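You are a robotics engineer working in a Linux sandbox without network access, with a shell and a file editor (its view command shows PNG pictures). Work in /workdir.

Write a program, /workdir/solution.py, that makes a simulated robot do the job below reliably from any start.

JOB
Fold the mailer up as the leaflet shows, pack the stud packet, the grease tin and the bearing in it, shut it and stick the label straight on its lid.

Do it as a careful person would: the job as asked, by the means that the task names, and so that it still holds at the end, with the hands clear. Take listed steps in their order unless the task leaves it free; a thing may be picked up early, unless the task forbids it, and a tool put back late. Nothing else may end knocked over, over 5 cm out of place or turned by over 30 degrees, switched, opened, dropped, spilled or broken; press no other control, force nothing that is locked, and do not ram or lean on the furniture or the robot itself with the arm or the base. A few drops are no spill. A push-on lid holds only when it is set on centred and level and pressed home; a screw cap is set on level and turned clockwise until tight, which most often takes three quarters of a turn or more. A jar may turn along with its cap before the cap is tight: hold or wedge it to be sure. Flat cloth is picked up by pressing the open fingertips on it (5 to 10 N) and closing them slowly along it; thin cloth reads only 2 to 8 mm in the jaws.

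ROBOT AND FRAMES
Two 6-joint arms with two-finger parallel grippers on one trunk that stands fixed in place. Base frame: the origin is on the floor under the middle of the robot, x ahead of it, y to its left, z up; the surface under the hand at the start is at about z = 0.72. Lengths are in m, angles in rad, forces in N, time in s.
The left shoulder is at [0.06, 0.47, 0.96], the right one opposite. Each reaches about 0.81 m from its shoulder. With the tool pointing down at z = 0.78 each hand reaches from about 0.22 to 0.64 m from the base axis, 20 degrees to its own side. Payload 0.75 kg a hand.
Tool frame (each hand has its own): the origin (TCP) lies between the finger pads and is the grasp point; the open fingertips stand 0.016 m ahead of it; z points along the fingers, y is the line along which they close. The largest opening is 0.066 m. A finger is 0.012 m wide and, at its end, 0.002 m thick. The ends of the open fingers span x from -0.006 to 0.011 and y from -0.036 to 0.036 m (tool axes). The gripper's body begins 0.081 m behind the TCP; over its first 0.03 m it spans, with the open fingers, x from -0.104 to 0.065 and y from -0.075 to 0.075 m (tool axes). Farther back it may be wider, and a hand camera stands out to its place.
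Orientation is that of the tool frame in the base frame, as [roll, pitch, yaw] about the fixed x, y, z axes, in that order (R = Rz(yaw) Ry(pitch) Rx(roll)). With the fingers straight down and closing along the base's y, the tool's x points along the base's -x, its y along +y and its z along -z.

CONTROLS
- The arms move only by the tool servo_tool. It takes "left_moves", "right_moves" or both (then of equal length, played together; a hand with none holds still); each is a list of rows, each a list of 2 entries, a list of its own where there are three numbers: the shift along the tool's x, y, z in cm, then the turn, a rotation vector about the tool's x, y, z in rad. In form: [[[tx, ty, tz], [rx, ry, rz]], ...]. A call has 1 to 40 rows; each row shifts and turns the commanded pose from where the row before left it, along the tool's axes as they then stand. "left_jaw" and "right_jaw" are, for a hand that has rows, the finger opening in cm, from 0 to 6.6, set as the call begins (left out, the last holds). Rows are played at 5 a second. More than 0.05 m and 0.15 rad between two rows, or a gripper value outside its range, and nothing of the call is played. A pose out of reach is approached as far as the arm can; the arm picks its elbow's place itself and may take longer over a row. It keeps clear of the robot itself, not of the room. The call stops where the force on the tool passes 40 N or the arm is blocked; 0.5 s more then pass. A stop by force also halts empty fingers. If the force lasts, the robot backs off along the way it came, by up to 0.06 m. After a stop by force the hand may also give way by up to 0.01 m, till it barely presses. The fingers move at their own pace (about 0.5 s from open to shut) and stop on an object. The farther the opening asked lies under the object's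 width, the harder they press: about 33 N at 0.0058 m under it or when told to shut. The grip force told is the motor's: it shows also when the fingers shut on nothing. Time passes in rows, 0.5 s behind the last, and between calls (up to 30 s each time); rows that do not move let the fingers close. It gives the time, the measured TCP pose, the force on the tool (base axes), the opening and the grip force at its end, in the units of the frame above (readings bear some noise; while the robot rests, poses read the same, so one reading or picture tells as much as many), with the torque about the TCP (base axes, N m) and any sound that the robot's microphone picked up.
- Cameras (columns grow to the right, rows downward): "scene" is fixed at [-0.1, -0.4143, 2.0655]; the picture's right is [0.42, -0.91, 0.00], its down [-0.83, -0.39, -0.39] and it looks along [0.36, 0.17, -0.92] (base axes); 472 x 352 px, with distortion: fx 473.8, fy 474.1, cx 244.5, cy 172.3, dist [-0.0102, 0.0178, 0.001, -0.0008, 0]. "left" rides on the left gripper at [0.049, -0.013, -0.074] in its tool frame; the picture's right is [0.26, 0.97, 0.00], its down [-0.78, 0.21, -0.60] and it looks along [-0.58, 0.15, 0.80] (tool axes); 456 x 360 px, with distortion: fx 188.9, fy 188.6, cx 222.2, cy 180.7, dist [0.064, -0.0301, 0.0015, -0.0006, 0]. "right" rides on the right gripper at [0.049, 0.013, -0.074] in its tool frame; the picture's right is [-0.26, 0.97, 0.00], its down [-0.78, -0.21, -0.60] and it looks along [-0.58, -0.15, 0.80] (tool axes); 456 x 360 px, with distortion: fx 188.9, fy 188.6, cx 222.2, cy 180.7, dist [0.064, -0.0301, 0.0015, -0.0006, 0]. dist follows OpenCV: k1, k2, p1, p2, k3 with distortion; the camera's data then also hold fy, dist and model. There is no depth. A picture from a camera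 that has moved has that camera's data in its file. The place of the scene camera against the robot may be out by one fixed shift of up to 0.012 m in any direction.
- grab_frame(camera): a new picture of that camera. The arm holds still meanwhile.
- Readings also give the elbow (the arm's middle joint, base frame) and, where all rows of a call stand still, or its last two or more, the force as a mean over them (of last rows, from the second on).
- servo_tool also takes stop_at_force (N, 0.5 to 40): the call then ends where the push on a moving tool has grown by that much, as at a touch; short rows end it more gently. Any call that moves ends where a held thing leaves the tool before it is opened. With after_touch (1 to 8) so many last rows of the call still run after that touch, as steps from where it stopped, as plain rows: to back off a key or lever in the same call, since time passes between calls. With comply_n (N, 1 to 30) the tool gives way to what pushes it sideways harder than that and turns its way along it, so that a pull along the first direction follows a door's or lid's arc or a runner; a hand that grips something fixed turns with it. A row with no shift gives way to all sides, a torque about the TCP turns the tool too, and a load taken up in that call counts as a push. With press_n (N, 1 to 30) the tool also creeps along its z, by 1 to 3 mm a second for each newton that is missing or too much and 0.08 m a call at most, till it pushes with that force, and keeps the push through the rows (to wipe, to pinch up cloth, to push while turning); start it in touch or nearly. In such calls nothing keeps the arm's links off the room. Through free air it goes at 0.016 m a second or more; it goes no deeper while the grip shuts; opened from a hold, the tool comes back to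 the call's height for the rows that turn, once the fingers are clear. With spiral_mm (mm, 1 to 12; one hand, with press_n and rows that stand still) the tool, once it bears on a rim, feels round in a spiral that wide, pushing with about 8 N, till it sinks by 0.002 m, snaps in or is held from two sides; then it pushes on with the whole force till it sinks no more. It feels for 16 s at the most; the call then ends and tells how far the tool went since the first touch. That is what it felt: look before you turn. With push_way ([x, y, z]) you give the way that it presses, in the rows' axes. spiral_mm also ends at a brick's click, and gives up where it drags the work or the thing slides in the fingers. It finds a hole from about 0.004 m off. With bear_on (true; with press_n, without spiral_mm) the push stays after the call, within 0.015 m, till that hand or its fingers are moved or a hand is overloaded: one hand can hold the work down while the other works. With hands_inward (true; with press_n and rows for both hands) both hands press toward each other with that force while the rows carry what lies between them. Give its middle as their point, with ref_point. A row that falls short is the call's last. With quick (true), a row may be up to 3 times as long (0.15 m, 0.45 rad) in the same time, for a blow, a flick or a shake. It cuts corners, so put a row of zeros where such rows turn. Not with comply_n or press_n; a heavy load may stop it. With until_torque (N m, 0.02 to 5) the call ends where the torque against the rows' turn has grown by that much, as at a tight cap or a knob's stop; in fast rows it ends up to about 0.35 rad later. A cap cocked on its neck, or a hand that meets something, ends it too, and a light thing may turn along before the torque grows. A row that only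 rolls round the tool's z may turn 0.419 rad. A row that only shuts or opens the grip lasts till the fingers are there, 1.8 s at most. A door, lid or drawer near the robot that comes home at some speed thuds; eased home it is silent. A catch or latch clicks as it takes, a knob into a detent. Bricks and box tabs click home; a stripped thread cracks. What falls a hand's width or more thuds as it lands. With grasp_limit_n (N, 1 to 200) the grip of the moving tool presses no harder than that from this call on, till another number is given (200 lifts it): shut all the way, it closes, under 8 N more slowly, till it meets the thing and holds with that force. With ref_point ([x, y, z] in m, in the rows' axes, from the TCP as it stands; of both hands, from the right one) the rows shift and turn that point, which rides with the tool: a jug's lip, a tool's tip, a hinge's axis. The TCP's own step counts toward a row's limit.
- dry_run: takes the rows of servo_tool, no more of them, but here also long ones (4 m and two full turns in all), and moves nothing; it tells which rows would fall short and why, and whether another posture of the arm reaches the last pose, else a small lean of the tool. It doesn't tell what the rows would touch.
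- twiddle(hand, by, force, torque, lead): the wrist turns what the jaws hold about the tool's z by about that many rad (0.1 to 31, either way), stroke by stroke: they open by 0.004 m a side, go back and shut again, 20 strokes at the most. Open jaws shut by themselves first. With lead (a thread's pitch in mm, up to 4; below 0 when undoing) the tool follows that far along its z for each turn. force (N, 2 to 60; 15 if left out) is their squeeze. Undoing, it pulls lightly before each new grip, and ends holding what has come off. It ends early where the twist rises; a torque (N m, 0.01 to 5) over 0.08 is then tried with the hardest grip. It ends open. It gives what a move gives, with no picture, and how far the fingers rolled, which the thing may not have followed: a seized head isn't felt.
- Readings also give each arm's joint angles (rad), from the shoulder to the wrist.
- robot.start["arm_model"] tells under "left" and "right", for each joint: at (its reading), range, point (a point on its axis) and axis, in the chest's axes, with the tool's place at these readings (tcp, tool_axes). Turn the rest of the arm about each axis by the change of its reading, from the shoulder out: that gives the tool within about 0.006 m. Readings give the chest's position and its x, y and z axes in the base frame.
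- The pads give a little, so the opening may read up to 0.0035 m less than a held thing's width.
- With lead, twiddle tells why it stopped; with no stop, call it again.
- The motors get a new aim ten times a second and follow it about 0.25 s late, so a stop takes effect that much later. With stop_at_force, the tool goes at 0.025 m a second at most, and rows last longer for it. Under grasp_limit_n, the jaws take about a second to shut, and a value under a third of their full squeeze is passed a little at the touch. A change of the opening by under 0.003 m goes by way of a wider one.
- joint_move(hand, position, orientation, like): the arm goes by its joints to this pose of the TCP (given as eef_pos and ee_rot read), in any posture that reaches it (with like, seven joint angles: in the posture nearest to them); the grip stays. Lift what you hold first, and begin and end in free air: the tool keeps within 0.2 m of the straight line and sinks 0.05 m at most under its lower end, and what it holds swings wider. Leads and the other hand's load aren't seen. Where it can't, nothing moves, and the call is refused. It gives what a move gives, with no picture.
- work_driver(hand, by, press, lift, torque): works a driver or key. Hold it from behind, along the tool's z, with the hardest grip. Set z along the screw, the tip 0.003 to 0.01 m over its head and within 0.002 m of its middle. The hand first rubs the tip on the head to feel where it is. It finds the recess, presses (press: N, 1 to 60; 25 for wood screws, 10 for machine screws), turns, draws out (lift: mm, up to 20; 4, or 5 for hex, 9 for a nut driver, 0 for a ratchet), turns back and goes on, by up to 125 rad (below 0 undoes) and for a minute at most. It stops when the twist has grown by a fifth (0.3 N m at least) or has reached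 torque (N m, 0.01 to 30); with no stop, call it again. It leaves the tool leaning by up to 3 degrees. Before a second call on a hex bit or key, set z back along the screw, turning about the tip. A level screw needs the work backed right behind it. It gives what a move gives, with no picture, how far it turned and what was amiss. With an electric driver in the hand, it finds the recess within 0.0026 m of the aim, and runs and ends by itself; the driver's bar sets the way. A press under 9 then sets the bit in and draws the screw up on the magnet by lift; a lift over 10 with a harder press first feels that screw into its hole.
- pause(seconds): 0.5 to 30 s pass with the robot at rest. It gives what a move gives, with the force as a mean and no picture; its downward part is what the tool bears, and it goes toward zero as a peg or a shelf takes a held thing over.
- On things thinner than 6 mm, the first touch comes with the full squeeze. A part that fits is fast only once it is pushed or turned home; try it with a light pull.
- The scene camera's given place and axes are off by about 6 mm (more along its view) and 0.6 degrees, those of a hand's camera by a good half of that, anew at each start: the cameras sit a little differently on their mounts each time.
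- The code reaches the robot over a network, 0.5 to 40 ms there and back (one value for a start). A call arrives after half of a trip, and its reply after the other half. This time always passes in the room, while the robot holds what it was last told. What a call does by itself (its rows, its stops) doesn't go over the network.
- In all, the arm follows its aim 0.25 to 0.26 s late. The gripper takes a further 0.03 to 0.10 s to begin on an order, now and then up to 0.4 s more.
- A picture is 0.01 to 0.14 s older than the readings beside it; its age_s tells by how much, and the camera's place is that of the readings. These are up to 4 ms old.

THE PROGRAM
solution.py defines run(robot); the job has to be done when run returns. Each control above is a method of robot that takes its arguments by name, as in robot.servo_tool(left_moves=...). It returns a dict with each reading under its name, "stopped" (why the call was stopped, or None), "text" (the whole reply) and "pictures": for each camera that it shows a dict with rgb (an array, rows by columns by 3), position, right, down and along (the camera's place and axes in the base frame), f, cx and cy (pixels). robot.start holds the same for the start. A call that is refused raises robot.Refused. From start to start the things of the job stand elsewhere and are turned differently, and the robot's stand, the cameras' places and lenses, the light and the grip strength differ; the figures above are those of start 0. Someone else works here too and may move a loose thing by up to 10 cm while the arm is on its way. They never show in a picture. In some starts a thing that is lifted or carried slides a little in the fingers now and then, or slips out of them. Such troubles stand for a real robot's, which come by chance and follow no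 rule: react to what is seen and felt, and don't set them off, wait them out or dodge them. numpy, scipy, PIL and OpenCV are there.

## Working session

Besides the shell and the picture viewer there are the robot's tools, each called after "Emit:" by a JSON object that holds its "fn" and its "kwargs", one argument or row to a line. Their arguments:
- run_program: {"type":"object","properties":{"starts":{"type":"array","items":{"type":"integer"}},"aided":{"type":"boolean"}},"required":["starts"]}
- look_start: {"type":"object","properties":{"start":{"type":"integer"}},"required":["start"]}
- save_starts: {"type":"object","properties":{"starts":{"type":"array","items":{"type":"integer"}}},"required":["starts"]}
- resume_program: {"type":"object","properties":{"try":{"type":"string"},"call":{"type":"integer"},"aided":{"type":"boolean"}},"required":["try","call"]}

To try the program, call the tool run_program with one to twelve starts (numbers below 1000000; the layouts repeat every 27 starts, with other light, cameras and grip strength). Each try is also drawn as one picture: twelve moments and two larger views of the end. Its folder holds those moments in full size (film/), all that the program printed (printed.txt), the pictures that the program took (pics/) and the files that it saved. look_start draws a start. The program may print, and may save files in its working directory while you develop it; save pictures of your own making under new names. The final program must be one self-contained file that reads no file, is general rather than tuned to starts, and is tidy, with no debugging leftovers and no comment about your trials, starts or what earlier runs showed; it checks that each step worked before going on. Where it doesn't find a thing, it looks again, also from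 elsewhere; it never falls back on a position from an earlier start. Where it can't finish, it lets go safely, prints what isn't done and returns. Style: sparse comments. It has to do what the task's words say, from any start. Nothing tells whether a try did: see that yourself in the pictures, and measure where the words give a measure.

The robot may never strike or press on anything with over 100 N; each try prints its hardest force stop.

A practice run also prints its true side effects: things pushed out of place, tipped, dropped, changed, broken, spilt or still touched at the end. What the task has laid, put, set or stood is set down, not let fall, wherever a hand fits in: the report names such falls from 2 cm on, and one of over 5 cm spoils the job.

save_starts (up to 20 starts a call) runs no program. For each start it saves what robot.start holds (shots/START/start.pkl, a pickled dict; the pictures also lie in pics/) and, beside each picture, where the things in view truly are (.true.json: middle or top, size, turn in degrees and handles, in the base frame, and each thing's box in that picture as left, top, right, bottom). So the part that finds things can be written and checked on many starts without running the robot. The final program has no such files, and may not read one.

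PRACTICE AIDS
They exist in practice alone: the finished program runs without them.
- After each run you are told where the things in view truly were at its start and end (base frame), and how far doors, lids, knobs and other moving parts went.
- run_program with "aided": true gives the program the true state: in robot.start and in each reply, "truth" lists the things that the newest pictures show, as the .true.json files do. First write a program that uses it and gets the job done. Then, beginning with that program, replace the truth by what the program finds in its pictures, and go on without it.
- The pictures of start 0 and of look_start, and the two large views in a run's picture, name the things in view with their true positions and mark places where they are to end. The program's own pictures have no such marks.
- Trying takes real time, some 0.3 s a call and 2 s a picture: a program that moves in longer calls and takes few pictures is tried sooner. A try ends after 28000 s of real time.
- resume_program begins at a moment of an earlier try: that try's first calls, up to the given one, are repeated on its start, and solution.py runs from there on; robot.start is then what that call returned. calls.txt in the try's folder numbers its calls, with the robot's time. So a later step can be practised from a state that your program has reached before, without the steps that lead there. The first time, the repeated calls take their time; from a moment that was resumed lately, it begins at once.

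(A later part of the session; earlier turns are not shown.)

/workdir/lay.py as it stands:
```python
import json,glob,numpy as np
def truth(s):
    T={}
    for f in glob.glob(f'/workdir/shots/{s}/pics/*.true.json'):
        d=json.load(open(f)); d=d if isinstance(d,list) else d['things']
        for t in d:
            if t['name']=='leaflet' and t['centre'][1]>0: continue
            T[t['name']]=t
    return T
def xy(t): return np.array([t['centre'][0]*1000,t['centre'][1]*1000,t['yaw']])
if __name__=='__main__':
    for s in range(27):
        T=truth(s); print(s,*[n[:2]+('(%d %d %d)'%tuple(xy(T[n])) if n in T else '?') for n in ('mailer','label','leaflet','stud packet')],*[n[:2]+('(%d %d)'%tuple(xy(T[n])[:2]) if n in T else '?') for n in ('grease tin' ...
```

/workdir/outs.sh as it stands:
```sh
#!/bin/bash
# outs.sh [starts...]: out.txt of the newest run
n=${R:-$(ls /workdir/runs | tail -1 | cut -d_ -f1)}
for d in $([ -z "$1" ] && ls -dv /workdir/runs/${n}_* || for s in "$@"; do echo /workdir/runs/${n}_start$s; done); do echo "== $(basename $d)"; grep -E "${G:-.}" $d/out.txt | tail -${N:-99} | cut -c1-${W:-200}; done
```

```bash
cd /workdir && N=14 W=260 ./outs.sh 7 14 25; W=260 ./outs.sh 24; cat lk.py; ls runs | tail -12; ls runs/062_start7 | head -50
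```

```text
== 062_start7
look#151 t253 (0.91) (382 71 -89) e(1 1 1) fw 86?
look#160 t264 (0.91) (337 61 -90) e(1 0 0)
look#172 t287 (0.89) (339 58 -91) e(1 1 0) llw 13?
look#194 t371 (0.90) (337 56 -90) e(1 0 0) bw 74? llw 2
look#203 t382 (0.94) (379 72 -90) e(1 0 1)
look#221 t423 (0.96) (379 73 -90) e(1 0 0) fw 73? bw 64? rfe 88 rbe 83/88
look#239 t465 (0.94) (380 72 -90) e(0 -1 0) lfe 92 lbe 90 llw -3
look#251 t488 (0.96) (379 72 -90) e(1 -1 0) riw 12
look#276 t530 (0.89) (384 66 -89) e(2 -1 0) fw 87 bw 88 rbe 90 row 90/94 rwt 85 riw 95
look#287 t552 (0.89) (384 65 -89) e(1 -1 1) liw 3?
RECOVER#293 Failed("the finger missed the flap's edge") ['step:85', 'pinch_up:78']
look#304 t576 (0.91) (379 63 -91) e(2 -1 1) liw 0?
look#315 t600 (0.91) (378 59 -91) e(2 0 1) liw 13?
EXC Failed("the left side wall hasn't locked") [('run', 5), ('fold', 17), ('lock_sides', 238), ('roll_side', 226)]
== 062_start14
look#91 t154 (0.98) (383 24 -90) e(-1 -1 0)
cal (393.9 24.0 -89.7) gauge (9.9 0.0)
look#135 t217 (0.96) (396 24 -90) e(0 1 0) fw 8?
look#148 t250 (0.93) (396 23 -91) e(0 0 0) fw 84?
look#157 t262 (0.94) (333 62 -90) e(1 0 0)
look#169 t284 (0.92) (333 61 -90) e(0 0 0) llw 12?
look#191 t366 (0.91) (331 59 -90) e(1 0 0) bw 74? llw 2
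look#200 t378 (0.90) (380 25 -91) e(0 1 0)
look#218 t419 (0.94) (380 26 -90) e(0 0 0) fw 74? bw 67? rfe 89 rbe 87/98
look#236 t460 (0.95) (382 23 -92) e(0 -1 0) fw 69? bw 62? rbe 87/96 lfe 96/103 lbe 83/92
look#248 t483 (0.95) (381 25 -92) e(0 0 0) rbe 87/94 riw 12
look#269 t519 (0.92) (382 18 -91) e(0 -1 0) fw 86 bw 88 row 90/95 rwt 81/87 riw 100/93 lfe 101? lbe 89?
look#280 t542 (0.89) (381 17 -91) e(-1 -2 0) liw 10?
EXC Failed("the left side wall hasn't locked") [('run', 5), ('fold', 17), ('lock_sides', 238), ('roll_side', 226)]
== 062_start25
look#183 t291 (0.93) (391 26 -92) e(0 1 -1) fw 85?
look#192 t303 (0.92) (334 63 -90) e(0 0 0)
look#204 t325 (0.92) (337 60 -91) e(0 1 -1) llw 11?
look#226 t408 (0.90) (335 61 -90) e(1 0 0) bw 74? llw 2
look#235 t420 (0.91) (381 26 -90) e(1 1 0)
look#253 t460 (0.95) (381 26 -90) e(0 0 0) fw 74? bw 67? rfe 88 rbe 88/93
look#271 t502 (0.93) (383 24 -92) e(0 0 -1) fw 69? bw 63? lfe 94/103 lbe 79/98
look#283 t524 (0.92) (382 25 -92) e(0 0 -1) riw 1 lfe 94/101 lbe 79/95
look#295 t547 (0.95) (379 27 -91) e(0 0 0) riw 12 lbe 79/93
look#316 t584 (0.92) (381 17 -91) e(0 -2 0) fw 91 bw 91 row 90/95 rwt 80/87 riw 100/93 lfe 101? lbe 92?
RECOVER#322 Failed("the finger missed the flap's edge") ['step:85', 'pinch_up:78']
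look#333 t608 (0.92) (380 18 -91) e(0 -1 0) rwt 79/87 liw 1?
look#344 t631 (0.94) (379 16 -91) e(0 0 0) liw 16?
EXC Failed("the left side wall hasn't locked") [('run', 5), ('fold', 17), ('lock_sides', 238), ('roll_side', 226)]
== 062_start24
cal (318.3 -188.5 -89.5) gauge (-0.7 -1.5)
  parked#54 bearing (580 248 0)
  parked#65 grease tin (584 380 0)
RECOVER#70 Failed('there is no room to put the stud packet aside') ['clear_table:137', 'park:84', 'park:129']
RECOVER#92 Failed('there is no room to put the stud packet aside') ['clear_table:137', 'park:84', 'park:129']
  parked#119 stud packet (580 312 40)
look#123 t187 (0.97) (318 -189 -89) e(0 0 0)
look#131 t204 (0.98) (380 5 -88) e(1 -2 0)
look#139 t218 (0.96) (383 21 -88) e(1 -2 0)
cal (380.0 20.5 -88.5) gauge (-3.0 -3.5)
look#183 t282 (0.94) (381 20 -88) e(0 0 0) fw 11?
look#196 t316 (0.91) (383 21 -90) e(0 1 -1) fw 84?
look#205 t328 (0.91) (335 61 -90) e(1 1 0)
look#217 t350 (0.88) (336 56 -91) e(0 1 0) llw 12?
  !#234 stopped in row 14 (left hand): the arm was blocked (hand on something outside); the commanded pose is now the measured one
RECOVER#234 Failed('stopped in row 14 (left hand): the arm was blocked (hand on something outside); the commanded pose is now the measured one') ['carry_back:144']
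look#246 t438 (0.92) (334 58 -90) e(0 1 0) bw 72? llw 2
look#255 t449 (0.91) (378 23 -91) e(0 1 -1)
look#273 t491 (0.93) (378 24 -90) e(0 1 0) fw 73? bw 64? rfe 87 rbe 88/93
look#291 t533 (0.95) (377 21 -90) e(-1 0 0) lfe 92/98 lbe 91/97 llw -2
look#303 t556 (0.95) (374 28 -89) e(0 0 0) fw 75? riw 0
look#315 t579 (0.97) (372 27 -89) e(0 0 0) riw 11
look#336 t617 (0.93) (376 19 -88) e(0 -1 0) fw 91 bw 89 row 90/94 rwt 80/87 riw 101/93 lfe 96?
look#347 t640 (0.93) (377 19 -89) e(0 -1 0) riw 100/93 liw 13?
look#368 t674 (0.95) (375 21 -91) e(-1 0 -1) lfe 90/95 low 90 lwt 82/86 liw 98/93
look#374 t682 (0.92) (380 48 -91) e(1 1 -1) rwt 86?
look#417 t764 (0.21 0.95) (340 45 -59) e(0 0 0) tf 62 rlw 102/110 rwt 79/86 lfe 95? llw 4
  !#424 m can: row 24 (row 24: the arm would meet the robot's body; short by 0.014 m and 0.052 rad)
right_eef_pos: [0.3822, -0.1301, 0.8915]
right_ee_rot: [3.
RECOVER#424 Failed('a hand fell short of its aim') ['put_in:153']
  !#427 stopped in row 1 (left hand): the arm was blocked (arm near the robot's body); the commanded pose is now the measured one
look#441 t807 (0.91) (334 41 -52) e(0 0 0) rlw 102/112 llw 8/5
  packed grease tin False gr(-187 4 8 -41) be(-15 322 8 202) st(-66 362 8 93)
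  !#464 m can: row 23 (row 23: the arm would meet the robot's body; short by 0.012 m and 0.035 rad)
right_eef_pos: [0.3351, -0.2957, 0.9366]
right_ee_rot: [3.
RECOVER#464 Failed('a hand fell short of its aim') ['put_in:153']
  !#467 stopped in row 1 (left hand): the arm was blocked (hand on the robot's body); the commanded pose is now the measured one
look#484 t872 (0.37 0.94) (319 10 -88) e(0 0 -1) l 12 rlw 101/108
  packed grease tin False gr(-233 -82 8 191) be(-227 272 8 237) st(-292 275 8 128)
  !#499 m can: row 13 (row 13: the arm would meet the robot's body; short by 0.012 m and 0.017 rad)
right_eef_pos: [0.3341, -0.2965, 0.9363]
right_ee_rot: [3.
RECOVER#499 Failed('a hand fell short of its aim') ['put_in:153']
look#515 t928 (0.95) (319 10 -88) e(0 0 -1)
  packed grease tin True gr(26 -21 11 18) be(-227 272 8 237) st(-292 275 8 128)
  !#523 arm can: row 1 (row 1: the arm would meet the robot's body; short by 0.013 m and 0.017 rad)
right_eef_pos: [0.3305, -0.1796, 0.8897]
right_ee_rot: [3.
RECOVER#523 Failed('a hand fell short of its aim') ['put_in:153']
look#539 t967 (0.96) (319 10 -88) e(0 0 -1)
  packed bearing False gr(26 -24 11 16) be(12 -21 27 179) st(-292 275 8 128)
RECOVER#582 Failed("the bearing isn't where it was seen") ['put_in:145', 'pick:96']
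look#598 t1117 (0.95) (319 10 -88) e(0 0 -1) lfe 89/95
  packed bearing False gr(26 -24 11 16) be(12 -21 27 179) st(-292 275 8 128)
RECOVER#641 Failed("the bearing isn't where it was seen") ['put_in:145', 'pick:96']
look#657 t1269 (0.95) (319 10 -88) e(0 0 -1) lfe 95?
  packed bearing False gr(26 -24 11 16) be(12 -21 27 179) st(-292 275 8 128)
RECOVER#700 Failed("the bearing isn't where it was seen") ['put_in:145', 'pick:96']
look#716 t1422 (0.94) (319 10 -88) e(0 0 -1) lfe 89/95
  packed bearing False gr(26 -24 11 16) be(12 -21 27 179) st(-292 275 8 128)
RECOVER#759 Failed("the bearing isn't where it was seen") ['put_in:145', 'pick:96']
look#775 t1574 (0.94) (319 10 -88) e(0 0 -1)
  packed bearing False gr(26 -24 11 16) be(12 -21 27 179) st(-292 275 8 128)
EXC Failed("the bearing isn't packed") [('run', 5), ('pack', 175), ('achieve', 169)]
"""offline replay of looks"""
import sys; sys.path.insert(0,'/workdir')
from dev1 import *
from off import canvas,dots,sheet
def get(fn):
    S,T,new,G,*x=pickle.load(open(fn,'rb'))
    for s in S: s.rgb=np.float32(s.rgb); s.card=np.float32(s.card)
    return S,T,new,G,*x
def truem(T,G,m0):
    m=Mailer(np.r_[np.array(T['mailer']['centre'][:2])*1000+G,T['mailer']['yaw']])
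    for n,w in NAMES.items(): m.folds[n]=T.get('mailer '+w,{}).get('now',m0.folds[n])
    return m
def draw(s,m,k=1):
    im=canvas(s,k)
    if m:
        for a,p in zip(m.frames(),PANELS.values()): cv2.polylines(im,[np.int32(((s.project(carry(a,p.corners))+.5)*k-.5)*8)],True,(0,0,255),1,cv2.LINE_AA,3)
    return im[::-1,::-1]
if __name__=='__main__':
    ims=[]
    for a in sys.argv[2:]:
        S,T,new,G,m,h=get(glob.glob(f'/workdir/runs/{sys.argv[1]}/look_{int(a):04d}.pkl')[0]); ims+=[draw(s,truem(T,G,m)) for s in S]
    sheet(ims,4 if len(ims)>6 else 3 if len(ims)>4 else 2)
060_start7
060_start8
061_start0
061_start5
062_start0
062_start1
062_start14
062_start20
062_start24
062_start25
062_start3
062_start7
calls.txt
ck_0054_park.pkl
ck_0064_park.pkl
ck_0074_park.pkl
ck_0078_look.pkl
ck_0086_look.pkl
ck_0094_look.pkl
ck_0138_look.pkl
ck_0151_look.pkl
ck_0160_look.pkl
ck_0172_look.pkl
ck_0194_look.pkl
ck_0203_look.pkl
ck_0221_look.pkl
ck_0239_look.pkl
ck_0251_look.pkl
ck_0276_look.pkl
ck_0287_look.pkl
ck_0304_look.pkl
ck_0315_look.pkl
film
film.png
log.txt
look_0078.pkl
look_0086.pkl
look_0094.pkl
look_0138.pkl
look_0151.pkl
look_0160.pkl
look_0172.pkl
look_0194.pkl
look_0203.pkl
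look_0221.pkl
look_0239.pkl
look_0251.pkl
look_0276.pkl
look_0287.pkl
look_0304.pkl
look_0315.pkl
out.txt
pics
printed.txt
solution.py
```

```bash
cd /workdir && echo S0; awk '/^#274 /,/^#289 /' runs/062_start0/log.txt | cut -c1-170; echo S7; awk '/^#316 /,0' runs/062_start7/log.txt | cut -c1-170 | head -16; echo S14;  awk '/^#281 /,0' runs/062_start14/log.txt | cut -c1-170 | head -16;  echo S25;  awk '/^#345 /,0' runs/062_start25/log.txt | cut -c1-170 | head -16
```

```text
S0
#274 L(-257 -15 10) e(1 0 -1) F(0 1 1) M(0 0 0) 
#275 L(-255 -15 3) e(1 0 0) F(-3 -4 2) M(0 0 0) 
#276 L(-99 -14 103) e(3 -3 1) F(-3 -2 1) M(0 0 -1) lfe=93 liw=27 lwt=8 
#277 L(-105 -15 66) e(2 -4 -8) F(-3 0 4) M(0 0 -1) lbe=90 liw=34 low=87 lwt=78 
#278 L(-103 -15 58) e(-1 -5 -9) F(-1 -1 5) M(0 0 -1) lfe=89 liw=58 lwt=86 
#279 L(-103 -15 45) e(-4 -4 -5) F(3 0 4) M(-1 0 -1) liw=63 low=89 lwt=98 
#280 L(-105 -15 28) e(1 -1 0) F(4 -1 7) M(-2 0 -1) 
#281 L(-88 -15 28) e(4 -2 2) F(-3 -2 3) o32 M(-9 -5 -3) liw=52 lwt=94 
#282 L(-82 -15 28) e(-1 1 1) F(-10 -4 4) o19 M(-4 -2 -2) lfe=92 liw=71 lwt=91 
#283 L(-82 -15 28) e(-4 2 1) F(2 2 4) o10 M(-2 -1 -2) lfe=90 liw=111 lwt=69 
#284 L(-85 -15 28) e(-3 1 0) F(-8 -2 9) o9 M(-2 -1 -2) liw=96 lwt=84 click
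#285 L(-85 -15 28) e(1 -2 0) F(5 3 -2) o30 R(85 -15 28) e(-1 1 -4) F(-4 3 -2) o30 M(-2 -2 -2) riw=98 
#286 L(-170 -25 140) e(2 0 2) F(4 3 -1) o30 R(170 -25 140) e(1 1 -2) F(-5 3 -1) o30 M(-2 -2 -2) 
#287 L(-190 0 150) e(2 -1 2) F(2 2 -1) R(190 0 150) e(-1 2 -3) F(-3 3 -2) M(-2 -2 -2) 
#288 L(-190 0 150) e(2 -2 2) F(1 2 -2) R(190 0 150) e(-1 2 -2) F(-2 4 -1) M(-2 -2 -2) 
look#290 t561 (0.94) (380 21 -91) e(0 0 0) lfe 90/96 low 90 lwt 84 liw 95
ck 290 look
#291 L(-30 -53 38) e(1 -1 -1) F(-3 -2 3) o30 M(0 0 0) bw=86 
#292 L(-30 -53 38) e(2 0 -1) F(-3 -2 3) o2 M(0 -1 0)t1 
#293 L(-30 -53 38) e(2 -3 -1) F(2 1 12) o2 M(2 -5 -1)t1 
#294 R(190 0 150) e(-1 1 -4) F(3 -3 0) M(2 -5 -1)t1 
#295 R(190 0 150) e(-1 1 -3) F(3 -4 -1) M(2 -5 -1)t1 
look#296 t569 (0.85) (377 52 -91) e(-2 3 0) rbe 94? rwt 87?
ck 296 look
#297 R(140 63 198) e(-2 0 -4) F(2 -4 2) o40 M(2 2 0)t1 
#298 R(40 63 198) e(0 0 -3) F(3 -3 2) o40 M(2 2 0)t1 
#299 R(40 63 198) e(-1 1 -4) F(4 -4 2) o2 M(2 2 0)t1 tf=3 
#300 R(40 31 143) e(-2 0 -1) F(3 -4 4) o2 M(1 2 1) l=5 rlw=-14 tf=123 
#301 R(40 27 175) e(-2 0 -4) F(1 -1 0) o2 M(1 2 1) rlw=-1 tf=73 
#302 R(40 27 175) e(0 3 -4) F(0 0 -2) o24 M(1 2 1) l=1 tf=63 
#303 R(175 93 150) e(0 2 -4) F(2 -5 1) o24 M(1 2 1) 
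#304 R(108 125 110) e(0 2 -3) F(3 -6 2) M(1 2 1) 
#305 R(46 66 110) e(0 2 -1) F(4 -5 2) M(1 2 1) l=-2 rlw=149 
#306 R(40 51 110) e(3 4 -5) F(-3 5 0) o16 M(1 2 1) l=5 rlw=160 
#307 L(-30 -53 38) e(1 0 -1) F(2 4 -3) o2 M(-1 -1 0) l=3 
#308 L(-30 -53 38) e(0 0 -1) F(-1 -1 0) o22 M(-1 -1 0) 
#309 L(-160 -53 108) e(2 0 0) F(2 3 -2) o22 M(-2 -1 0) bw=84 
#310 L(-108 125 110) e(3 -2 0) F(-1 -5 2) M(-2 -2 0) 
#311 R(42 56 110) e(0 0 -4) F(2 -5 2) o7 M(-1 1 -2)t1 rlw=172 
#312 L(-46 66 110) e(5 -1 2) F(-3 -5 1) M(3 5 -1) llw=136 
#313 L(-42 56 110) e(-1 1 -1) F(0 3 0) o5 R(42 51 110) e(2 3 -7) F(-2 5 -3) o20 M(11 1 2) llw=172 rlw=159 
#314 L(-50 36 110) e(0 -1 -2) F(1 5 -3) R(50 36 110) e(1 2 -6) F(-2 6 -3) M(19 1 2) llw=90 l=1 rlw=102 
#315 L(-180 36 120) e(0 0 -2) F(1 4 -3) R(180 36 120) e(1 1 -4) F(-2 3 -4) M(19 1 2) 
#316 L(-180 0 100) e(1 -1 -3) F(1 1 2) R(180 0 100) e(0 1 -4) F(0 1 2) M(19 1 2) 
#317 L(-180 0 100) e(1 -1 -3) F(0 0 1) R(180 0 100) e(0 1 -4) F(-1 0 0) M(19 1 2) 
#320 L(-120 -70 170) e(1 0 -2) F(-3 -2 0) R(120 -70 170) e(0 1 -3) F(5 -1 -1) M(19 1 2) 
#321 L(-120 -70 170) e(1 0 -2) F(-4 -1 -1) R(120 -70 170) e(0 1 -3) F(4 -2 0) M(19 1 2) 
#324 L(-190 0 150) e(1 -2 -1) F(-1 -4 1) R(190 0 150) e(0 1 -3) F(3 -5 1) M(19 1 2) 
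#325 L(-190 0 150) e(1 -2 -1) F(-1 -4 0) R(190 0 150) e(0 1 -3) F(2 -5 0) M(19 1 2) 
look#327 t631 (0.90) (379 32 -89) e(0 0 0) tf 62 rbe 89/93 rlw 102/106 rwt 81/85 llw 89
ck 327 look
#328 L(-199 195 92) e(3 0 -1) F(0 -1 1) M(0 0 0) 
#329 L(-199 195 92) e(2 -1 -2) F(-2 -2 1) M(0 0 0) 
notice grease tin (582 252 0) (0 -2)
#331 L(-217 206 5) e(3 1 2) F(-2 -6 1) M(0 0 0) 
#332 L(-217 206 5) e(3 2 1) F(-1 -4 3) o43 M(0 0 0) 
#333 L(-217 176 30) e(4 0 -3) F(4 7 -3) o43 M(0 0 0) 
#334 L(22 -2 10) e(0 -6 12) F(-5 -4 1) o43 M(0 0 0) 
#335 L(22 -2 10) e(1 2 2) F(-6 -5 3) o43 M(0 0 0) 
#336 L(22 -2 10) e(1 2 2) F(0 0 0) o51 M(0 0 0) 
#337 L(22 -34 28) e(1 1 0) F(6 4 -2) o51 M(1 -4 0) 
#338 L(22 -10 12) e(3 -1 3) F(-2 -1 -2) o24 M(3 -1 -2) fw=89 
#339 L(22 -42 90) e(0 -2 -2) F(3 1 -1) o24 M(3 -1 -2) 
#340 R(331 -53 200) e(-1 2 -1) F(0 1 1) M(3 -1 -2) 
#341 L(0 -50 110) e(2 -2 1) F(1 1 2) M(3 -1 -2) 
#342 L(0 -50 110) e(2 -2 1) F(0 -1 2) M(3 -1 -2) 
#344 L(-170 -50 140) e(3 0 -1) F(4 2 -1) M(3 -1 -2) 
#345 L(-190 0 150) e(0 -1 -2) F(-2 -4 0) R(190 0 150) e(-2 3 -3) F(3 -3 1) M(3 -1 -2) 
#346 L(-190 0 150) e(1 0 -2) F(-2 -3 0) R(190 0 150) e(-2 3 -3) F(3 -2 0) M(3 -1 -2) 
look#348 t676 (0.91) (377 29 -91) e(-1 0 0) lfe 95?
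ck 348 look
  packed grease tin True gr(26 28 11 9) be(-357 197 8 254) st(-290 198 8 -45)
#349 L(-335 185 92) e(3 0 0) F(0 1 1) M(0 1 0) 
#350 L(-335 185 92) e(3 0 0) F(0 1 2) M(0 1 0) 
notice bearing (580 380 0) (0 -3)
notice stud packet (580 316 224) (0 0 0)
#352 L(-356 195 5) e(2 1 -1) F(-2 -6 2) M(0 1 0) 
#353 L(-356 195 5) e(1 2 -2) F(-1 -6 2) o41 M(0 1 0) 
#354 L(-234 168 30) e(5 -1 -1) F(-4 -6 0) o41 M(0 1 0) 
#355 L(10 -23 10) e(1 2 5) F(-6 -3 6) o41 M(0 -2 0) 
#356 L(22 -19 10) e(1 2 3) F(-8 -3 5) o41 M(8 0 0) 
#357 L(22 -19 10) e(1 2 3) F(-1 -2 0) o47 M(8 0 0) 
#358 L(10 -42 90) e(3 -4 -2) F(5 3 -2) o47 M(7 -1 0) 
#359 R(330 -38 200) e(1 2 -4) F(0 1 2) M(7 -1 0) 
#360 L(0 -50 110) e(0 0 2) F(-3 -2 1) M(7 -1 0) 
#361 L(0 -50 110) e(0 0 1) F(-3 -1 1) M(7 -1 0) 
#363 L(-170 -50 140) e(4 0 0) F(3 2 -1) M(7 -1 0) 
#364 L(-190 0 150) e(1 -1 -1) F(-2 -3 0) R(190 0 150) e(-1 3 -4) F(2 -3 0) M(7 -1 0) 
#365 L(-190 0 150) e(1 -1 -2) F(-2 -4 1) R(190 0 150) e(-1 3 -4) F(3 -3 1) M(7 -1 0) 
look#367 t715 (0.87) (375 22 -92) e(0 -1 -1)
ck 367 look
  packed bearing True gr(26 28 11 9) be(15 -17 11 191) st(-298 200 8 -45)
#368 L(-293 187 94) e(3 0 0) F(0 1 1) M(-1 0 1) 
#369 L(-293 187 94) e(3 0 -1) F(1 1 2) M(-1 0 1) 
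notice stud packet (580 315 224) (0 -1 0)
#371 L(-299 198 5) e(3 0 0) F(-2 -5 2) M(-1 0 1) 
#372 L(-299 198 5) e(3 1 -1) F(-2 -6 2) o37 M(-1 0 1) 
#373 L(-235 169 30) e(5 -1 -4) F(3 6 -2) o36 M(-1 0 1) 
#374 L(-29 -2 10) e(2 -1 1) F(-5 -4 4) o36 M(-1 -1 1) 
#375 L(-29 -2 10) e(2 1 1) F(1 0 0) o42 M(0 -1 1) 
#376 L(-29 -42 90) e(3 -3 -2) F(5 3 -2) o42 M(0 -1 1) 
#377 R(323 -37 200) e(-2 3 -2) F(-1 0 2) M(0 -1 1) 
#378 L(0 -50 110) e(1 -2 -2) F(-5 -2 0) M(0 -1 1) 
#379 L(0 -50 110) e(1 -2 -3) F(-4 -3 1) M(0 -1 1) 
#381 L(-170 -50 140) e(4 0 -1) F(4 1 0) M(0 -1 1) 
#382 L(-190 0 150) e(1 -1 -3) F(-3 -4 -2) R(190 0 150) e(-1 2 -4) F(3 -3 0) M(0 -1 1) 
#383 L(-190 0 150) e(1 -1 -3) F(-2 -4 0) R(190 0 150) e(-2 2 -4) F(3 -3 0) M(0 -1 1) 
look#385 t754 (0.78) (374 21 -91) e(0 -1 0) llw 89/81
ck 385 look
  packed stud packet True gr(25 28 11 9) be(21 -17 11 190) st(-28 0 11 -85)
#386 L(-8 71 169) e(5 -6 0) F(-4 -5 2) M(-1 0 0) 
#387 L(-8 41 138) e(0 -2 -9) F(4 5 1) M(-1 0 0) bw=88 l=7 tf=101 
#388 L(-8 36 130) e(1 -8 -3) F(-1 2 8) o54 M(0 -4 1) l=11 tf=116 
#389 L(-8 14 120) e(2 -7 -4) F(3 2 3) o54 M(0 -4 1) l=31 
#390 L(-8 -4 103) e(2 -5 -4) F(3 3 1) o54 M(0 -4 1) l=49 
#391 L(-8 -10 93) e(2 -5 -4) F(2 2 2) o54 M(0 -4 1) l=59 
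#392 L(-8 -13 85) e(3 -5 -3) F(2 2 2) o54 M(0 -3 1) l=66 
#393 L(-8 -15 78) e(3 -4 -3) F(0 0 6) o54 M(1 -3 1) l=72 tf=112 
#394 L(-8 -21 89) e(-3 -2 -11) F(-3 -3 5) M(-1 -1 1) bw=91 fw=88 l=82 tf=96 
#395 L(-8 -23 81) e(-1 -4 -9) F(1 1 8) M(-1 -1 1) l=91 tf=88 
#396 L(-8 -24 73) e(2 -3 -2) F(-1 1 17) M(-1 -1 1) 
#397 L(-8 -24 73) e(2 -3 -3) F(0 0 26) M(-1 -1 1) 
#398 L(-8 -24 93) e(3 -3 -2) F(3 4 -4) M(-1 -1 1) rwt=82 
#399 L(-138 -24 153) e(1 1 -2) F(2 4 -1) M(-1 -1 1) 
#400 L(-180 0 100) e(2 -1 -3) F(0 -3 2) R(180 0 100) e(1 2 -5) F(1 -1 2) M(-1 -1 1) 
#401 L(-180 0 100) e(2 -1 -3) F(0 -3 2) R(180 0 100) e(1 2 -5) F(0 -2 2) M(-1 -1 1) 
#404 L(-190 0 150) e(3 0 0) F(-1 -1 -2) R(190 0 150) e(0 2 -4) F(2 -4 1) M(-1 -1 1) 
#405 L(-190 0 150) e(3 0 1) F(-1 -1 -4) R(190 0 150) e(0 2 -4) F(3 -3 0) M(-1 -1 1) 
look#407 t787 (0.97) (373 20 -90) e(-1 -1 0) bw 92? l 88? tf 84? rlw 102/90 lfe 89/95
ck 407 look
#408 R(443 -41 150) e(0 1 -1) F(0 4 -1) M(-1 1 0) 
#409 R(443 -41 150) e(0 1 -1) F(-1 4 -1) M(-1 1 0) 
notice label (338 -426 -114) (-1 4 0)
#411 R(471 -74 75) e(1 0 -3) F(0 -2 1) o16 M(-1 1 0) 
#412 R(471 -74 75) e(1 -1 -2) F(2 2 -2) o16 M(-1 1 0) 
#413 R(471 -74 75) e(1 0 0) F(2 1 -3) o16 M(-1 1 0) 
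#414 R(471 -74 75) e(-2 -1 -1) F(-1 -2 2) o16 M(-1 1 0) 
#415 R(451 -65 75) e(-2 1 1) F(2 1 -2) o16 M(-1 1 0) 
#416 R(451 -65 75) e(-3 0 4) F(3 -3 9) M(-1 1 0) 
#417 R(451 -65 90) e(-4 -1 0) F(1 1 -4) M(-1 1 0) 
#418 R(455 -56 155) e(0 1 -1) F(1 -1 -3) M(-1 1 0) 
#419 R(205 -30 172) e(-1 3 -5) F(1 -2 1) M(-1 1 0) 
#420 L(-60 0 130) e(0 -3 0) F(-5 -4 0) R(35 -30 86) e(1 3 -5) F(3 -1 2) M(-1 1 0) 
#421 R(35 -30 86) e(0 0 -4) F(-2 1 -3) M(-1 1 0) 
#422 R(35 -30 86) e(-1 0 -1) F(-2 3 -4) M(-1 1 0) 
#423 R(35 -30 86) e(0 -1 1) F(-3 3 -4) M(-1 1 0) 
#424 L(-60 0 130) e(1 -3 0) F(-4 -4 0) M(-1 1 0) 
label#425 [ 3.4 -0.4 -0.4] la(24 -2 79 -1)t24 [0.787, 0.812]
#426 R(35 -30 70) e(-1 0 1) F(1 -3 2) M(-1 1 0) 
#427 L(2 -1 92) e(3 -2 1) F(1 1 1) M(-1 1 0) 
#428 L(2 -1 62) e(3 -1 2) F(1 1 10) M(0 1 0) 
#429 R(35 -30 73) e(0 0 -1) F(-2 3 -4) o8 M(0 1 0) riw=94 rwt=86 
#430 R(60 -30 73) e(0 0 0) F(-3 3 -3) o8 M(0 1 0) 
#431 R(185 -30 152) e(0 3 -3) F(0 3 -3) o8 M(0 1 0) 
#432 L(2 -1 77) e(1 -2 -2) F(0 0 -2) M(-1 0 0) 
#433 R(321 -40 200) e(-1 3 -3) F(2 -3 0) o8 M(-1 0 0) 
#434 L(-10 0 140) e(2 -1 1) F(-6 -3 -1) M(-1 0 0) 
#435 L(-10 0 140) e(2 -1 1) F(-5 -4 0) M(-1 0 0) 
label#436 [ 0.6  2.  -0.9] la(22 1 62 0)t3 [0.78, 0.784]
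#437 L(3 -1 76) e(2 -2 1) F(-4 -5 0) M(-1 0 0) 
#438 L(3 -1 76) e(2 -3 -3) F(-1 0 -3) M(-1 0 0) 
#439 L(3 -1 76) e(2 -2 -1) F(2 2 -3) o32 M(-1 0 0) 
#440 L(3 -1 76) e(1 -3 -2) F(0 0 -3) o32 M(-1 0 0) 
#441 L(3 -1 76) e(2 -3 0) F(-1 0 -2) o62 M(-1 0 0) 
#442 L(3 -1 76) e(2 -3 -4) F(0 1 -2) o62 M(-1 0 0) 
#443 L(20 -1 76) e(3 -2 -2) F(-5 -3 0) M(-1 0 0) 
#444 L(20 -1 76) e(2 -4 -4) F(0 1 -2) M(-1 0 0) 
#445 L(20 -1 76) e(3 -3 -2) F(0 0 -2) o32 M(-1 0 0) 
#446 L(20 -1 76) e(2 -3 -3) F(0 1 -3) o32 M(-1 0 0) 
#447 L(20 -1 76) e(3 -3 -2) F(1 1 -3) o62 M(-1 0 0) 
#448 L(20 -1 76) e(1 -4 -2) F(0 0 -3) o62 M(-1 0 0) 
#449 L(37 -1 76) e(1 -5 1) F(-6 -4 1) M(-1 0 0) 
#450 L(37 -1 76) e(2 -5 -3) F(0 1 -3) M(-1 0 0) 
#451 L(37 -1 76) e(2 -5 -3) F(0 0 -2) o32 M(-1 0 0) 
#452 L(37 -1 76) e(3 -4 -3) F(2 1 -3) o32 M(-1 0 0) 
#453 L(37 -1 76) e(3 -4 -2) F(-1 0 -1) o62 M(-1 0 0) 
#454 L(37 -1 76) e(2 -5 -4) F(0 0 -2) o62 M(-1 0 0) 
#455 L(-10 0 140) e(1 1 -2) F(6 5 -1) M(-1 0 0) 
#456 L(-10 0 140) e(1 1 -2) F(7 4 -1) M(-1 0 0) 
label#457 [ 0.9  2.3 -0.9] la(22 1 62 0)t3 [0.78, 0.784]
#458 L(-190 0 150) e(2 1 0) F(2 3 0) R(190 0 150) e(-1 4 -4) F(3 -2 1) M(-1 0 0) 
#459 L(-190 0 150) e(2 0 0) F(2 4 -1) R(190 0 150) e(-1 4 -4) F(2 -3 0) M(-1 0 0) 
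look#461 t883 (0.98) (372 21 -90) e(0 0 0) rlw 90? rwt 86/79 lwt 84/76
ck 461 look
DONE
S7
#316 L(-257 -15 10) e(0 0 1) F(0 1 2) M(0 -2 -1) 
#317 L(-255 -15 3) e(-1 1 0) F(-1 -2 1) M(0 -1 -1) 
#318 L(-99 -14 103) e(3 -1 0) F(-4 -2 0) M(12 -1 0) 
#319 L(-105 -15 66) e(1 -8 -10) F(-4 -2 3) M(12 -1 0) 
#320 L(-103 -15 58) e(-4 0 -5) F(-3 -2 10) M(12 -1 0) lfe=89 
#321 L(-103 -15 45) e(-5 7 3) F(0 1 15) M(12 -1 0) 
#322 L(-105 -15 28) e(-12 6 -2) F(-1 0 7) M(10 -12 5) lbe=74 
#323 L(-88 -15 28) e(-1 1 0) F(-3 -2 1) o32 M(10 -14 7) 
#324 L(-82 -15 28) e(-2 2 0) F(-4 -3 4) o2 M(10 -8 9) fw=91 lbe=80 lfe=82 
#325 L(-82 -15 28) e(-1 2 0) F(3 3 -2) o2 M(13 -11 7)t8 low=8 
#326 L(-85 -15 28) e(0 2 1) F(-3 -2 6) o2 M(9 -9 9) low=1 
#327 L(-82 -15 28) e(-1 1 0) F(4 3 -2) o25 M(9 -9 9) lfe=86 
#328 L(-82 -15 28) e(-1 1 1) F(4 3 0) o2 M(10 -9 9) lfe=83 
#329 L(-82 -15 28) e(-1 2 0) F(3 3 0) o2 M(16 -6 11)t8 lbe=77 low=8 
#330 L(-85 -15 28) e(1 2 1) F(-3 -1 9) o2 M(12 -4 12) bw=86 low=1 
#331 L(-82 -15 28) e(0 1 -1) F(4 2 -3) o26 M(12 -5 13) lfe=87 
S14
#281 L(-257 -15 10) e(1 -2 3) F(0 0 2) M(-2 1 0) 
#282 L(-255 -15 3) e(1 1 2) F(-3 -2 2) M(-2 1 0) 
#283 L(-99 -14 103) e(6 -3 1) F(-3 -2 0) M(-2 1 0) lbe=67 lfe=96 
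#284 L(-105 -15 66) e(2 -10 -11) F(-4 -2 1) M(-2 1 0) 
#285 L(-103 -15 58) e(-11 -4 -13) F(-3 -2 2) M(-2 1 0) 
#286 L(-103 -15 45) e(-14 -1 -9) F(0 0 1) M(-2 1 0) lfe=91 liw=14 
#287 L(-105 -15 28) e(-14 4 -5) F(1 1 1) M(-2 1 0) lfe=88 
#288 L(-88 -15 28) e(2 0 1) F(-4 -2 1) o32 M(-3 1 -1) lfe=77 
#289 L(-82 -15 28) e(-4 1 1) F(-10 -5 6) o2 M(-2 1 -1) fw=89 lfe=91 
#290 L(-82 -15 28) e(-3 1 0) F(2 3 0) o3 M(-2 1 -1) 
#291 L(-85 -15 28) e(-3 1 0) F(-6 -3 5) o2 M(-3 1 -1) 
#292 L(-82 -15 28) e(0 0 1) F(4 3 -3) o26 M(-3 1 -1) 
#293 L(-82 -15 28) e(-4 2 1) F(2 1 1) o2 M(-2 1 -1) 
#294 L(-82 -15 28) e(-2 1 0) F(3 4 -1) o3 M(-2 1 -1) 
#295 L(-85 -15 28) e(-3 1 0) F(-6 -3 7) o3 M(-3 0 -1) fw=91 
#296 L(-82 -15 28) e(0 0 0) F(4 3 -3) o26 M(-3 0 -1) 
S25
#345 L(-257 -15 10) e(0 0 0) F(1 1 1) M(0 0 0) 
#346 L(-255 -15 3) e(0 0 -1) F(-2 -2 2) M(0 0 0) 
#347 L(-99 -14 103) e(5 -4 0) F(-4 -3 0) M(10 1 1) 
#348 L(-105 -15 66) e(2 -11 -10) F(-4 -3 5) M(10 1 1) lfe=96 
#349 L(-103 -15 58) e(-8 -8 -14) F(-4 -3 1) M(7 2 -1) lfe=81 
#350 L(-103 -15 45) e(-13 -1 -9) F(1 0 2) M(5 1 -2) lfe=77 
#351 L(-105 -15 28) e(-15 3 -6) F(0 1 2) M(4 1 -2) lfe=74 
#352 L(-88 -15 28) e(0 -1 1) F(-3 -3 0) o32 M(-11 -3 -4) lfe=79 
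#353 L(-82 -15 28) e(0 -1 0) F(-4 -3 1) o2 M(4 -1 -2) lfe=88 
#354 L(-82 -15 28) e(0 0 0) F(3 3 -2) o2 M(5 1 -2)t9 lfe=90 low=9 
#355 L(-85 -15 28) e(2 1 0) F(-5 -2 5) o2 M(2 1 -1) lfe=88 low=1 
#356 L(-82 -15 28) e(0 0 -1) F(5 3 -3) o26 M(2 -1 -2) 
#357 L(-82 -15 28) e(0 0 0) F(4 3 0) o2 M(3 -1 -2) 
#358 L(-82 -15 28) e(0 0 0) F(5 3 0) o2 M(4 1 0)t9 lfe=91 low=9 
#359 L(-85 -15 28) e(1 0 0) F(-3 -2 4) o2 M(2 -1 -1) lfe=88 low=1 
#360 L(-82 -15 28) e(0 0 0) F(5 3 -3) o26 M(1 -2 -1) 
```

View /workdir/runs/062_start14/film.png

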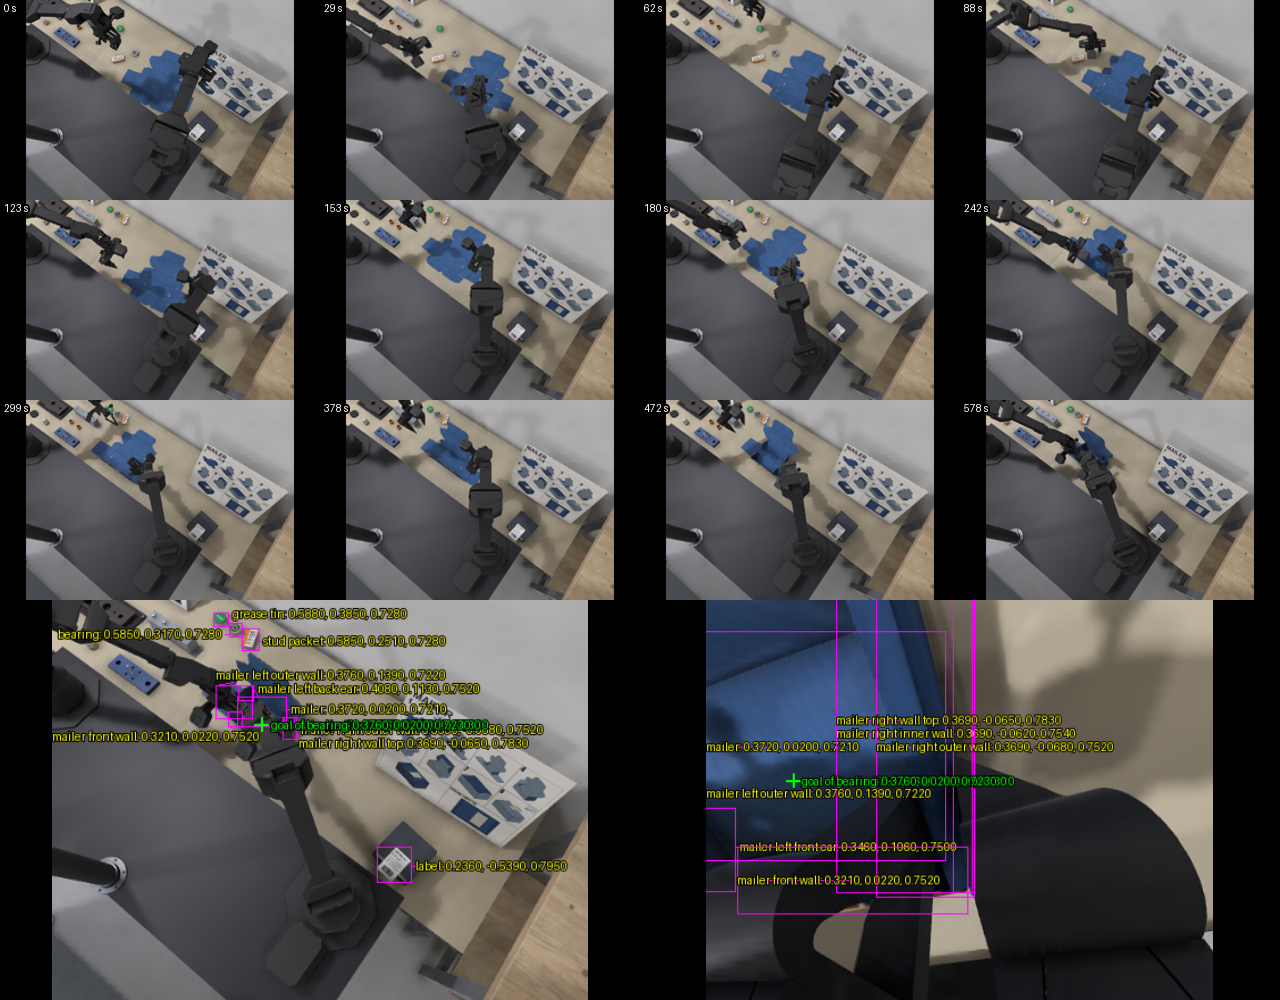

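```bash
cd /workdir && cat > lg.sh <<'E'
#!/bin/bash
# lg.sh RUN_START first last
awk -v a=$2 -v b=$3 '{ if (match($0,/^#[0-9]+/)) n=substr($0,2,RLENGTH-1)+0; if (n>=a && n<=b) print }' /workdir/runs/$1/log.txt | cut -c1-${W:-170}
E
chmod +x lg.sh; ./lg.sh 062_start24 369 393; ./lg.sh 062_start24 228 236; ./lg.sh 062_start24 66 72; grep notice runs/062_start20/log.txt; python3 lay.py 2>/dev/null | head -30
```

```text
#369 L(-30 -53 38) e(0 0 0) F(-2 -1 2) o30 M(0 1 1) bw=86 
#370 L(-30 -53 38) e(1 1 -1) F(-2 -2 2) o2 M(1 0 1) 
#371 L(-30 -53 38) e(4 -2 0) F(2 1 13) o2 M(4 -5 0) 
#372 R(190 0 150) e(2 -1 0) F(4 -4 -1) M(4 -5 0) 
#373 R(190 0 150) e(1 0 0) F(3 -5 0) M(4 -5 0) 
look#374 t682 (0.92) (380 48 -91) e(1 1 -1) rwt 86?
ck 374 look
#375 R(140 63 198) e(-1 -3 -2) F(1 -4 2) o40 M(1 -1 1) 
#376 R(40 63 198) e(0 -1 -2) F(4 -4 2) o40 M(1 -1 1) 
#377 R(40 63 198) e(-1 0 -2) F(4 -5 2) o2 M(1 -1 1) tf=3 
#378 R(40 31 143) e(-1 -4 -1) F(3 -6 3) o2 M(0 0 1) l=5 rlw=-9 tf=123 
#379 R(40 27 175) e(-1 -4 -3) F(-2 -1 0) o2 M(0 0 1) rlw=-1 tf=73 
#380 R(40 27 175) e(2 -1 -3) F(0 -2 -2) o24 M(0 0 1) l=1 tf=65 
#381 R(175 93 150) e(1 -1 0) F(2 -5 1) o24 M(0 0 1) 
#382 R(108 125 110) e(0 -2 0) F(3 -5 2) M(0 0 1) 
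#383 R(46 66 110) e(0 -1 1) F(5 -5 1) M(-1 1 2) lwt=82 l=-3 rlw=145 tf=62 
#384 R(40 51 110) e(4 5 -2) F(-4 7 -3) o15 M(-1 0 2) l=5 rlw=161 
#385 L(-30 -53 38) e(1 1 -1) F(0 2 2) o2 M(-1 0 1) l=3 rlw=154 
#386 L(-30 -53 38) e(2 -1 -1) F(1 2 -1) o22 M(-8 -1 -2) rlw=151 
#387 L(-160 -53 108) e(1 1 2) F(2 4 -3) o22 M(-12 -2 -3) bw=84 rlw=158 
#388 L(-108 125 110) e(-1 1 2) F(-2 -4 1) M(-19 -1 -3) rlw=142 
#389 R(42 56 110) e(-2 -4 -2) F(2 -5 2) o4 M(-20 -2 -2) rlw=172 
#390 L(-46 66 110) e(-28 25 -2) F(-18 -5 4) M(16 7 11)t3 llw=29 l=6 
#391 L(-42 56 110) e(1 -1 -3) F(3 5 -2) R(42 51 110) e(0 -1 -4) F(-4 5 -3) o20 M(6 -14 13) llw=8 l=2 rlw=158 
#392 L(-50 36 110) e(0 2 -2) F(2 4 -3) R(50 36 110) e(0 1 -3) F(-4 5 -3) M(4 -39 32) bw=86 llw=4 rlw=111 
#393 L(-180 36 120) e(0 1 -2) F(1 4 -2) R(180 36 120) e(-1 -1 -3) F(-2 4 -3) M(4 -40 32) rlw=102 
#228 R(185 0 4) e(-1 1 -1) F(6 -3 27) M(1 -3 1) 
#229 L(-110 -6 112) e(0 1 4) F(-1 1 4) o3 M(1 -3 1)t1 llw=-8 row=-4 
#230 L(-108 -44 82) e(1 -3 4) F(0 -1 2) o3 M(1 -3 1) lbe=-2 llw=-14 row=-2 
#231 M(1 -3 1) lbe=-4 rbe=-4 
#232 L(-110 79 123) e(0 1 0) F(0 -1 0) o2 M(1 -2 1) lbe=-1 llw=7 rbe=-1 
#233 L(-110 79 123) e(0 2 -1) F(-1 -2 -1) o40 M(1 -2 1) llw=2 l=1 
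#234 L(-210 30 150) e(39 -14 -66) F(1 -2 -1) o40 M(1 -2 1) 
  !#234 stopped in row 14 (left hand): the arm was blocked (hand on something outside); the commanded pose is now the measured one
RECOVER#234 Failed('stopped in row 14 (left hand): the arm was blocked (hand on something outside); the commanded pose is now the measured one') ['carry_back:144']
#235 L(-171 16 84) e(0 0 0) F(0 0 -3) o54 M(0 -2 1) 
#236 R(185 0 4) e(-2 1 0) F(-1 0 1) M(0 -2 1) 
#66 L(-315 -59 95) e(0 -1 1) F(0 1 1) M(0 0 0) 
#67 L(-315 -59 95) e(0 0 0) F(0 1 1) M(0 0 0) 
notice grease tin (573 371 0) (-9 -14)
notice stud packet (252 123 204) (1 -2 -2)
#69 L(-312 -63 5) e(0 0 0) F(-3 -2 2) M(0 0 0) 
#70 L(-312 -63 5) e(0 1 0) F(-4 -2 1) o36 M(0 0 0) 
RECOVER#70 Failed('there is no room to put the stud packet aside') ['clear_table:137', 'park:84', 'park:129']
#71 L(-312 -63 5) e(1 1 0) F(-4 -1 2) o50 M(0 0 0) 
#72 R(211 -50 260) e(1 -2 0) F(0 0 0) M(0 0 0) 
notice label (375 -383 -108) (-4 1 -3)
notice stud packet (536 228 144) (-3 -4 -1)
notice bearing (399 238 0) (2 -3)
0 ma(301 -114 -81) la(340 -428 -114) le? st(330 173 -118) gr(597 24) be(418 61) 
1 ma(423 -119 144) la(251 -434 -124) le(553 -529 -87) st(329 122 27) gr(534 143) be(527 51) 
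2 ma(304 -15 -96) la(411 -496 -84) le? st(252 296 -146) gr(475 259) be(420 137) 
3 ma(330 -152 -88) la(250 -481 -111) le(575 -486 -101) st(259 191 -110) gr(545 89) be(472 43) 
4 ma(336 -71 -78) la(331 -430 -107) le? st(468 229 14) gr(414 144) be(295 293) 
5 ma(392 -89 -123) la(344 -453 -81) le? st(583 -2 4) gr(401 130) be(351 267) 
6 ma(312 -102 -86) la(251 -509 -72) le? st(523 162 -160) gr(499 242) be(362 250) 
7 ma(261 -42 -78) la(351 -337 -102) le? st(451 242 135) gr(336 195) be(570 168) 
8 ma(261 -126 -96) la(352 -443 -72) le? st(537 92 -168) gr(477 227) be(232 260) 
9 ma(283 -180 -84) la(357 -501 -96) le(569 -597 -88) st(425 23 -99) gr(339 132) be(504 61) 
10 ma(312 -95 -87) la(326 -479 -84) le? st(451 245 -46) gr(330 248) be(421 145) 
11 ma(298 -155 -79) la(310 -472 -117) le(564 -476 -80) st(469 91 -17) gr(242 89) be(426 190) 
12 ma(308 -155 -78) la(362 -467 -79) le(613 -481 -86) st(469 206 -116) gr(351 119) be(431 95) 
13 ma(292 -54 -95) la(421 -383 -94) le? st(295 303 55) gr(346 212) be(482 184) 
14 ma(318 -216 -79) la(236 -539 -98) le(535 -544 -89) st(334 94 142) gr(509 230) be(427 39) 
15 ma(261 -162 -85) la(295 -486 -88) le(566 -496 -92) st(302 108 -105) gr(415 85) be(312 191) 
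16 ma(296 -129 -111) la(362 -501 -84) le? st(407 161 57) gr(496 121) be(561 8) 
17 ma(369 -200 -89) la(313 -519 -108) le? st(451 27 17) gr(234 60) be(361 221) 
18 ma(274 -110 -110) la(233 -448 -99) le? st(510 53 8) gr(420 308) be(242 115) 
19 ma(261 -99 -85) la(381 -372 -126) le? st(309 208 60) gr(416 288) be(429 97) 
20 ma(312 -93 -106) la(380 -383 -105) le? st(539 233 145) gr(222 139) be(398 243) 
21 ma(258 -75 -103) la(228 -466 -53) le? st(277 275 90) gr(480 131) be(392 319) 
22 ma(319 -90 -89) la(275 -468 -79) le? st(438 133 145) gr(585 159) be(259 166) 
23 ma(274 -126 -106) la(339 -402 -120) le? st(275 254 13) gr(466 143) be(380 150) 
24 ma(319 -187 -89) la(221 -482 -93) le(520 -549 -88) st(252 126 -154) gr(348 83) be(570 77) 
25 ma(341 -88 -121) la(389 -446 -71) le? st(311 148 -71) gr(562 12) be(427 239) 
26 ma(263 -113 -96) la(287 -480 -115) le(573 -496 -102) st(523 64 -93) gr(322 217) be(452 58) 
```

```bash
cd /workdir && ls runs/062_start20/pics | tail -22 | tr '\n' ' '; cat mont.py off.py; python3 mont.py v/a.png 3 0.9 $(ls runs/062_start20/pics/*.png | tail -9)
```

```text
040_right.json 040_right.png 044_right.json 044_right.png 048_left.json 048_left.png 052_left.json 052_left.png 055_left.json 055_left.png 059_left.json 059_left.png 062_left.json 062_left.png 066_left.json 066_left.png 069_left.json 069_left.png 073_right.json 073_right.png 076_right.json 076_right.png import sys,glob,cv2,numpy as np,os
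# usage: mont.py out cols scale files...
def mont(out,files,cols=3,scale=1.0):
    ims=[]
    for f in files:
        im=cv2.imread(f) if isinstance(f,str) else f
        if isinstance(f,str):
            if 'left' in os.path.basename(f) or 'right' in os.path.basename(f): im=im[::-1,::-1].copy()
        im=cv2.resize(im,None,fx=scale,fy=scale,interpolation=cv2.INTER_CUBIC if scale>=1 else cv2.INTER_AREA)
        if isinstance(f,str): cv2.putText(im,os.path.basename(f)[:-4],(3,14),0,0.5,(0,255,255),1)
        ims.append(im)
    H=max(i.shape[0] for i in ims);W=max(i.shape[1] for i in ims)
    rows=(len(ims)+cols-1)//cols
    o=np.zeros((rows*H,cols*W,3),np.uint8)
    for k,i in enumerate(ims): o[k//cols*H:k//cols*H+i.shape[0],k%cols*W:k%cols*W+i.shape[1]]=i
    cv2.imwrite(out,o)
if __name__=='__main__':
    mont(sys.argv[1],sys.argv[4:],int(sys.argv[2]),float(sys.argv[3]))
"""offline helpers: load pictures of runs as Shots"""
import sys,json,pickle,glob,os,re; sys.path.insert(0,'/workdir/src')
from b_sight import *
np.set_printoptions(suppress=True,precision=1,linewidth=200)
def f(v,d=0): return '('+' '.join(f'{x:z.{d}f}' for x in v)+')'
def start(st): return pickle.load(open(f'/workdir/shots/{st}/start.pkl','rb'))
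_A={}
def arms(st):
    if st not in _A:
        s=start(st); _A[st]={h:Arm(h,s) for h in ('left','right')}; cal=pickle.load(open('/workdir/calx.pkl','rb'))
        for h,a in _A[st].items(): a.errors=cal.get((st,h),a.errors); a.q0=a.q
    return _A[st]
def load(fn,st=None):
    fn=fn[:-4] if fn.endswith('.png') else fn
    if st is None: st=int(re.search(r'(?:start|shots/)(\d+)',fn).group(1))
    d=json.load(open(fn+'.json')); d['rgb']=cv2.imread(fn+'.png')[:,:,::-1].copy(); a=arms(st).get(fn.split('_')[-1])
    if a:
        rng=np.random.default_rng(0); goal=camera_frame(d)@inverse(a.mount); sol=[]
        for k in range(12):
            q,m=a.solve(goal,a.q0+(k>0)*rng.normal(0,1,6)*(.5,.3,.3,1.2,.3,2),0*SPREAD)
            if m<.1: sol.append(q)
        a.q=min(sol,key=lambda q:10*(q[4]<0)+abs(q[3])+abs(q[0]))
    return Shot(d,a)
def canvas(s,k=2): return cv2.resize(np.clip(s.rgb[:,:,::-1]*(125,150,160),0,255).astype(np.uint8),None,fx=k,fy=k,interpolation=cv2.INTER_CUBIC)
def dots(im,px,c=(0,0,255),k=2,r=1):
    for p in np.reshape(px,(-1,2)):
        if np.abs(p).max()<5e3: cv2.circle(im,tuple(np.round(((p+.5)*k-.5)*8).astype(int)),r*8,c,-1,cv2.LINE_AA,3)
def sheet(ims,cols,fn='/workdir/v/a.png'):
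    h=max(i.shape[0] for i in ims); w=max(i.shape[1] for i in ims); o=np.zeros((h*-(-len(ims)//cols),w*cols,3),np.uint8)
    for n,i in enumerate(ims): o[n//cols*h:n//cols*h+i.shape[0],n%cols*w:n%cols*w+i.shape[1]]=i if i.ndim==3 else i[...,None]
    cv2.imwrite(fn,o)
```

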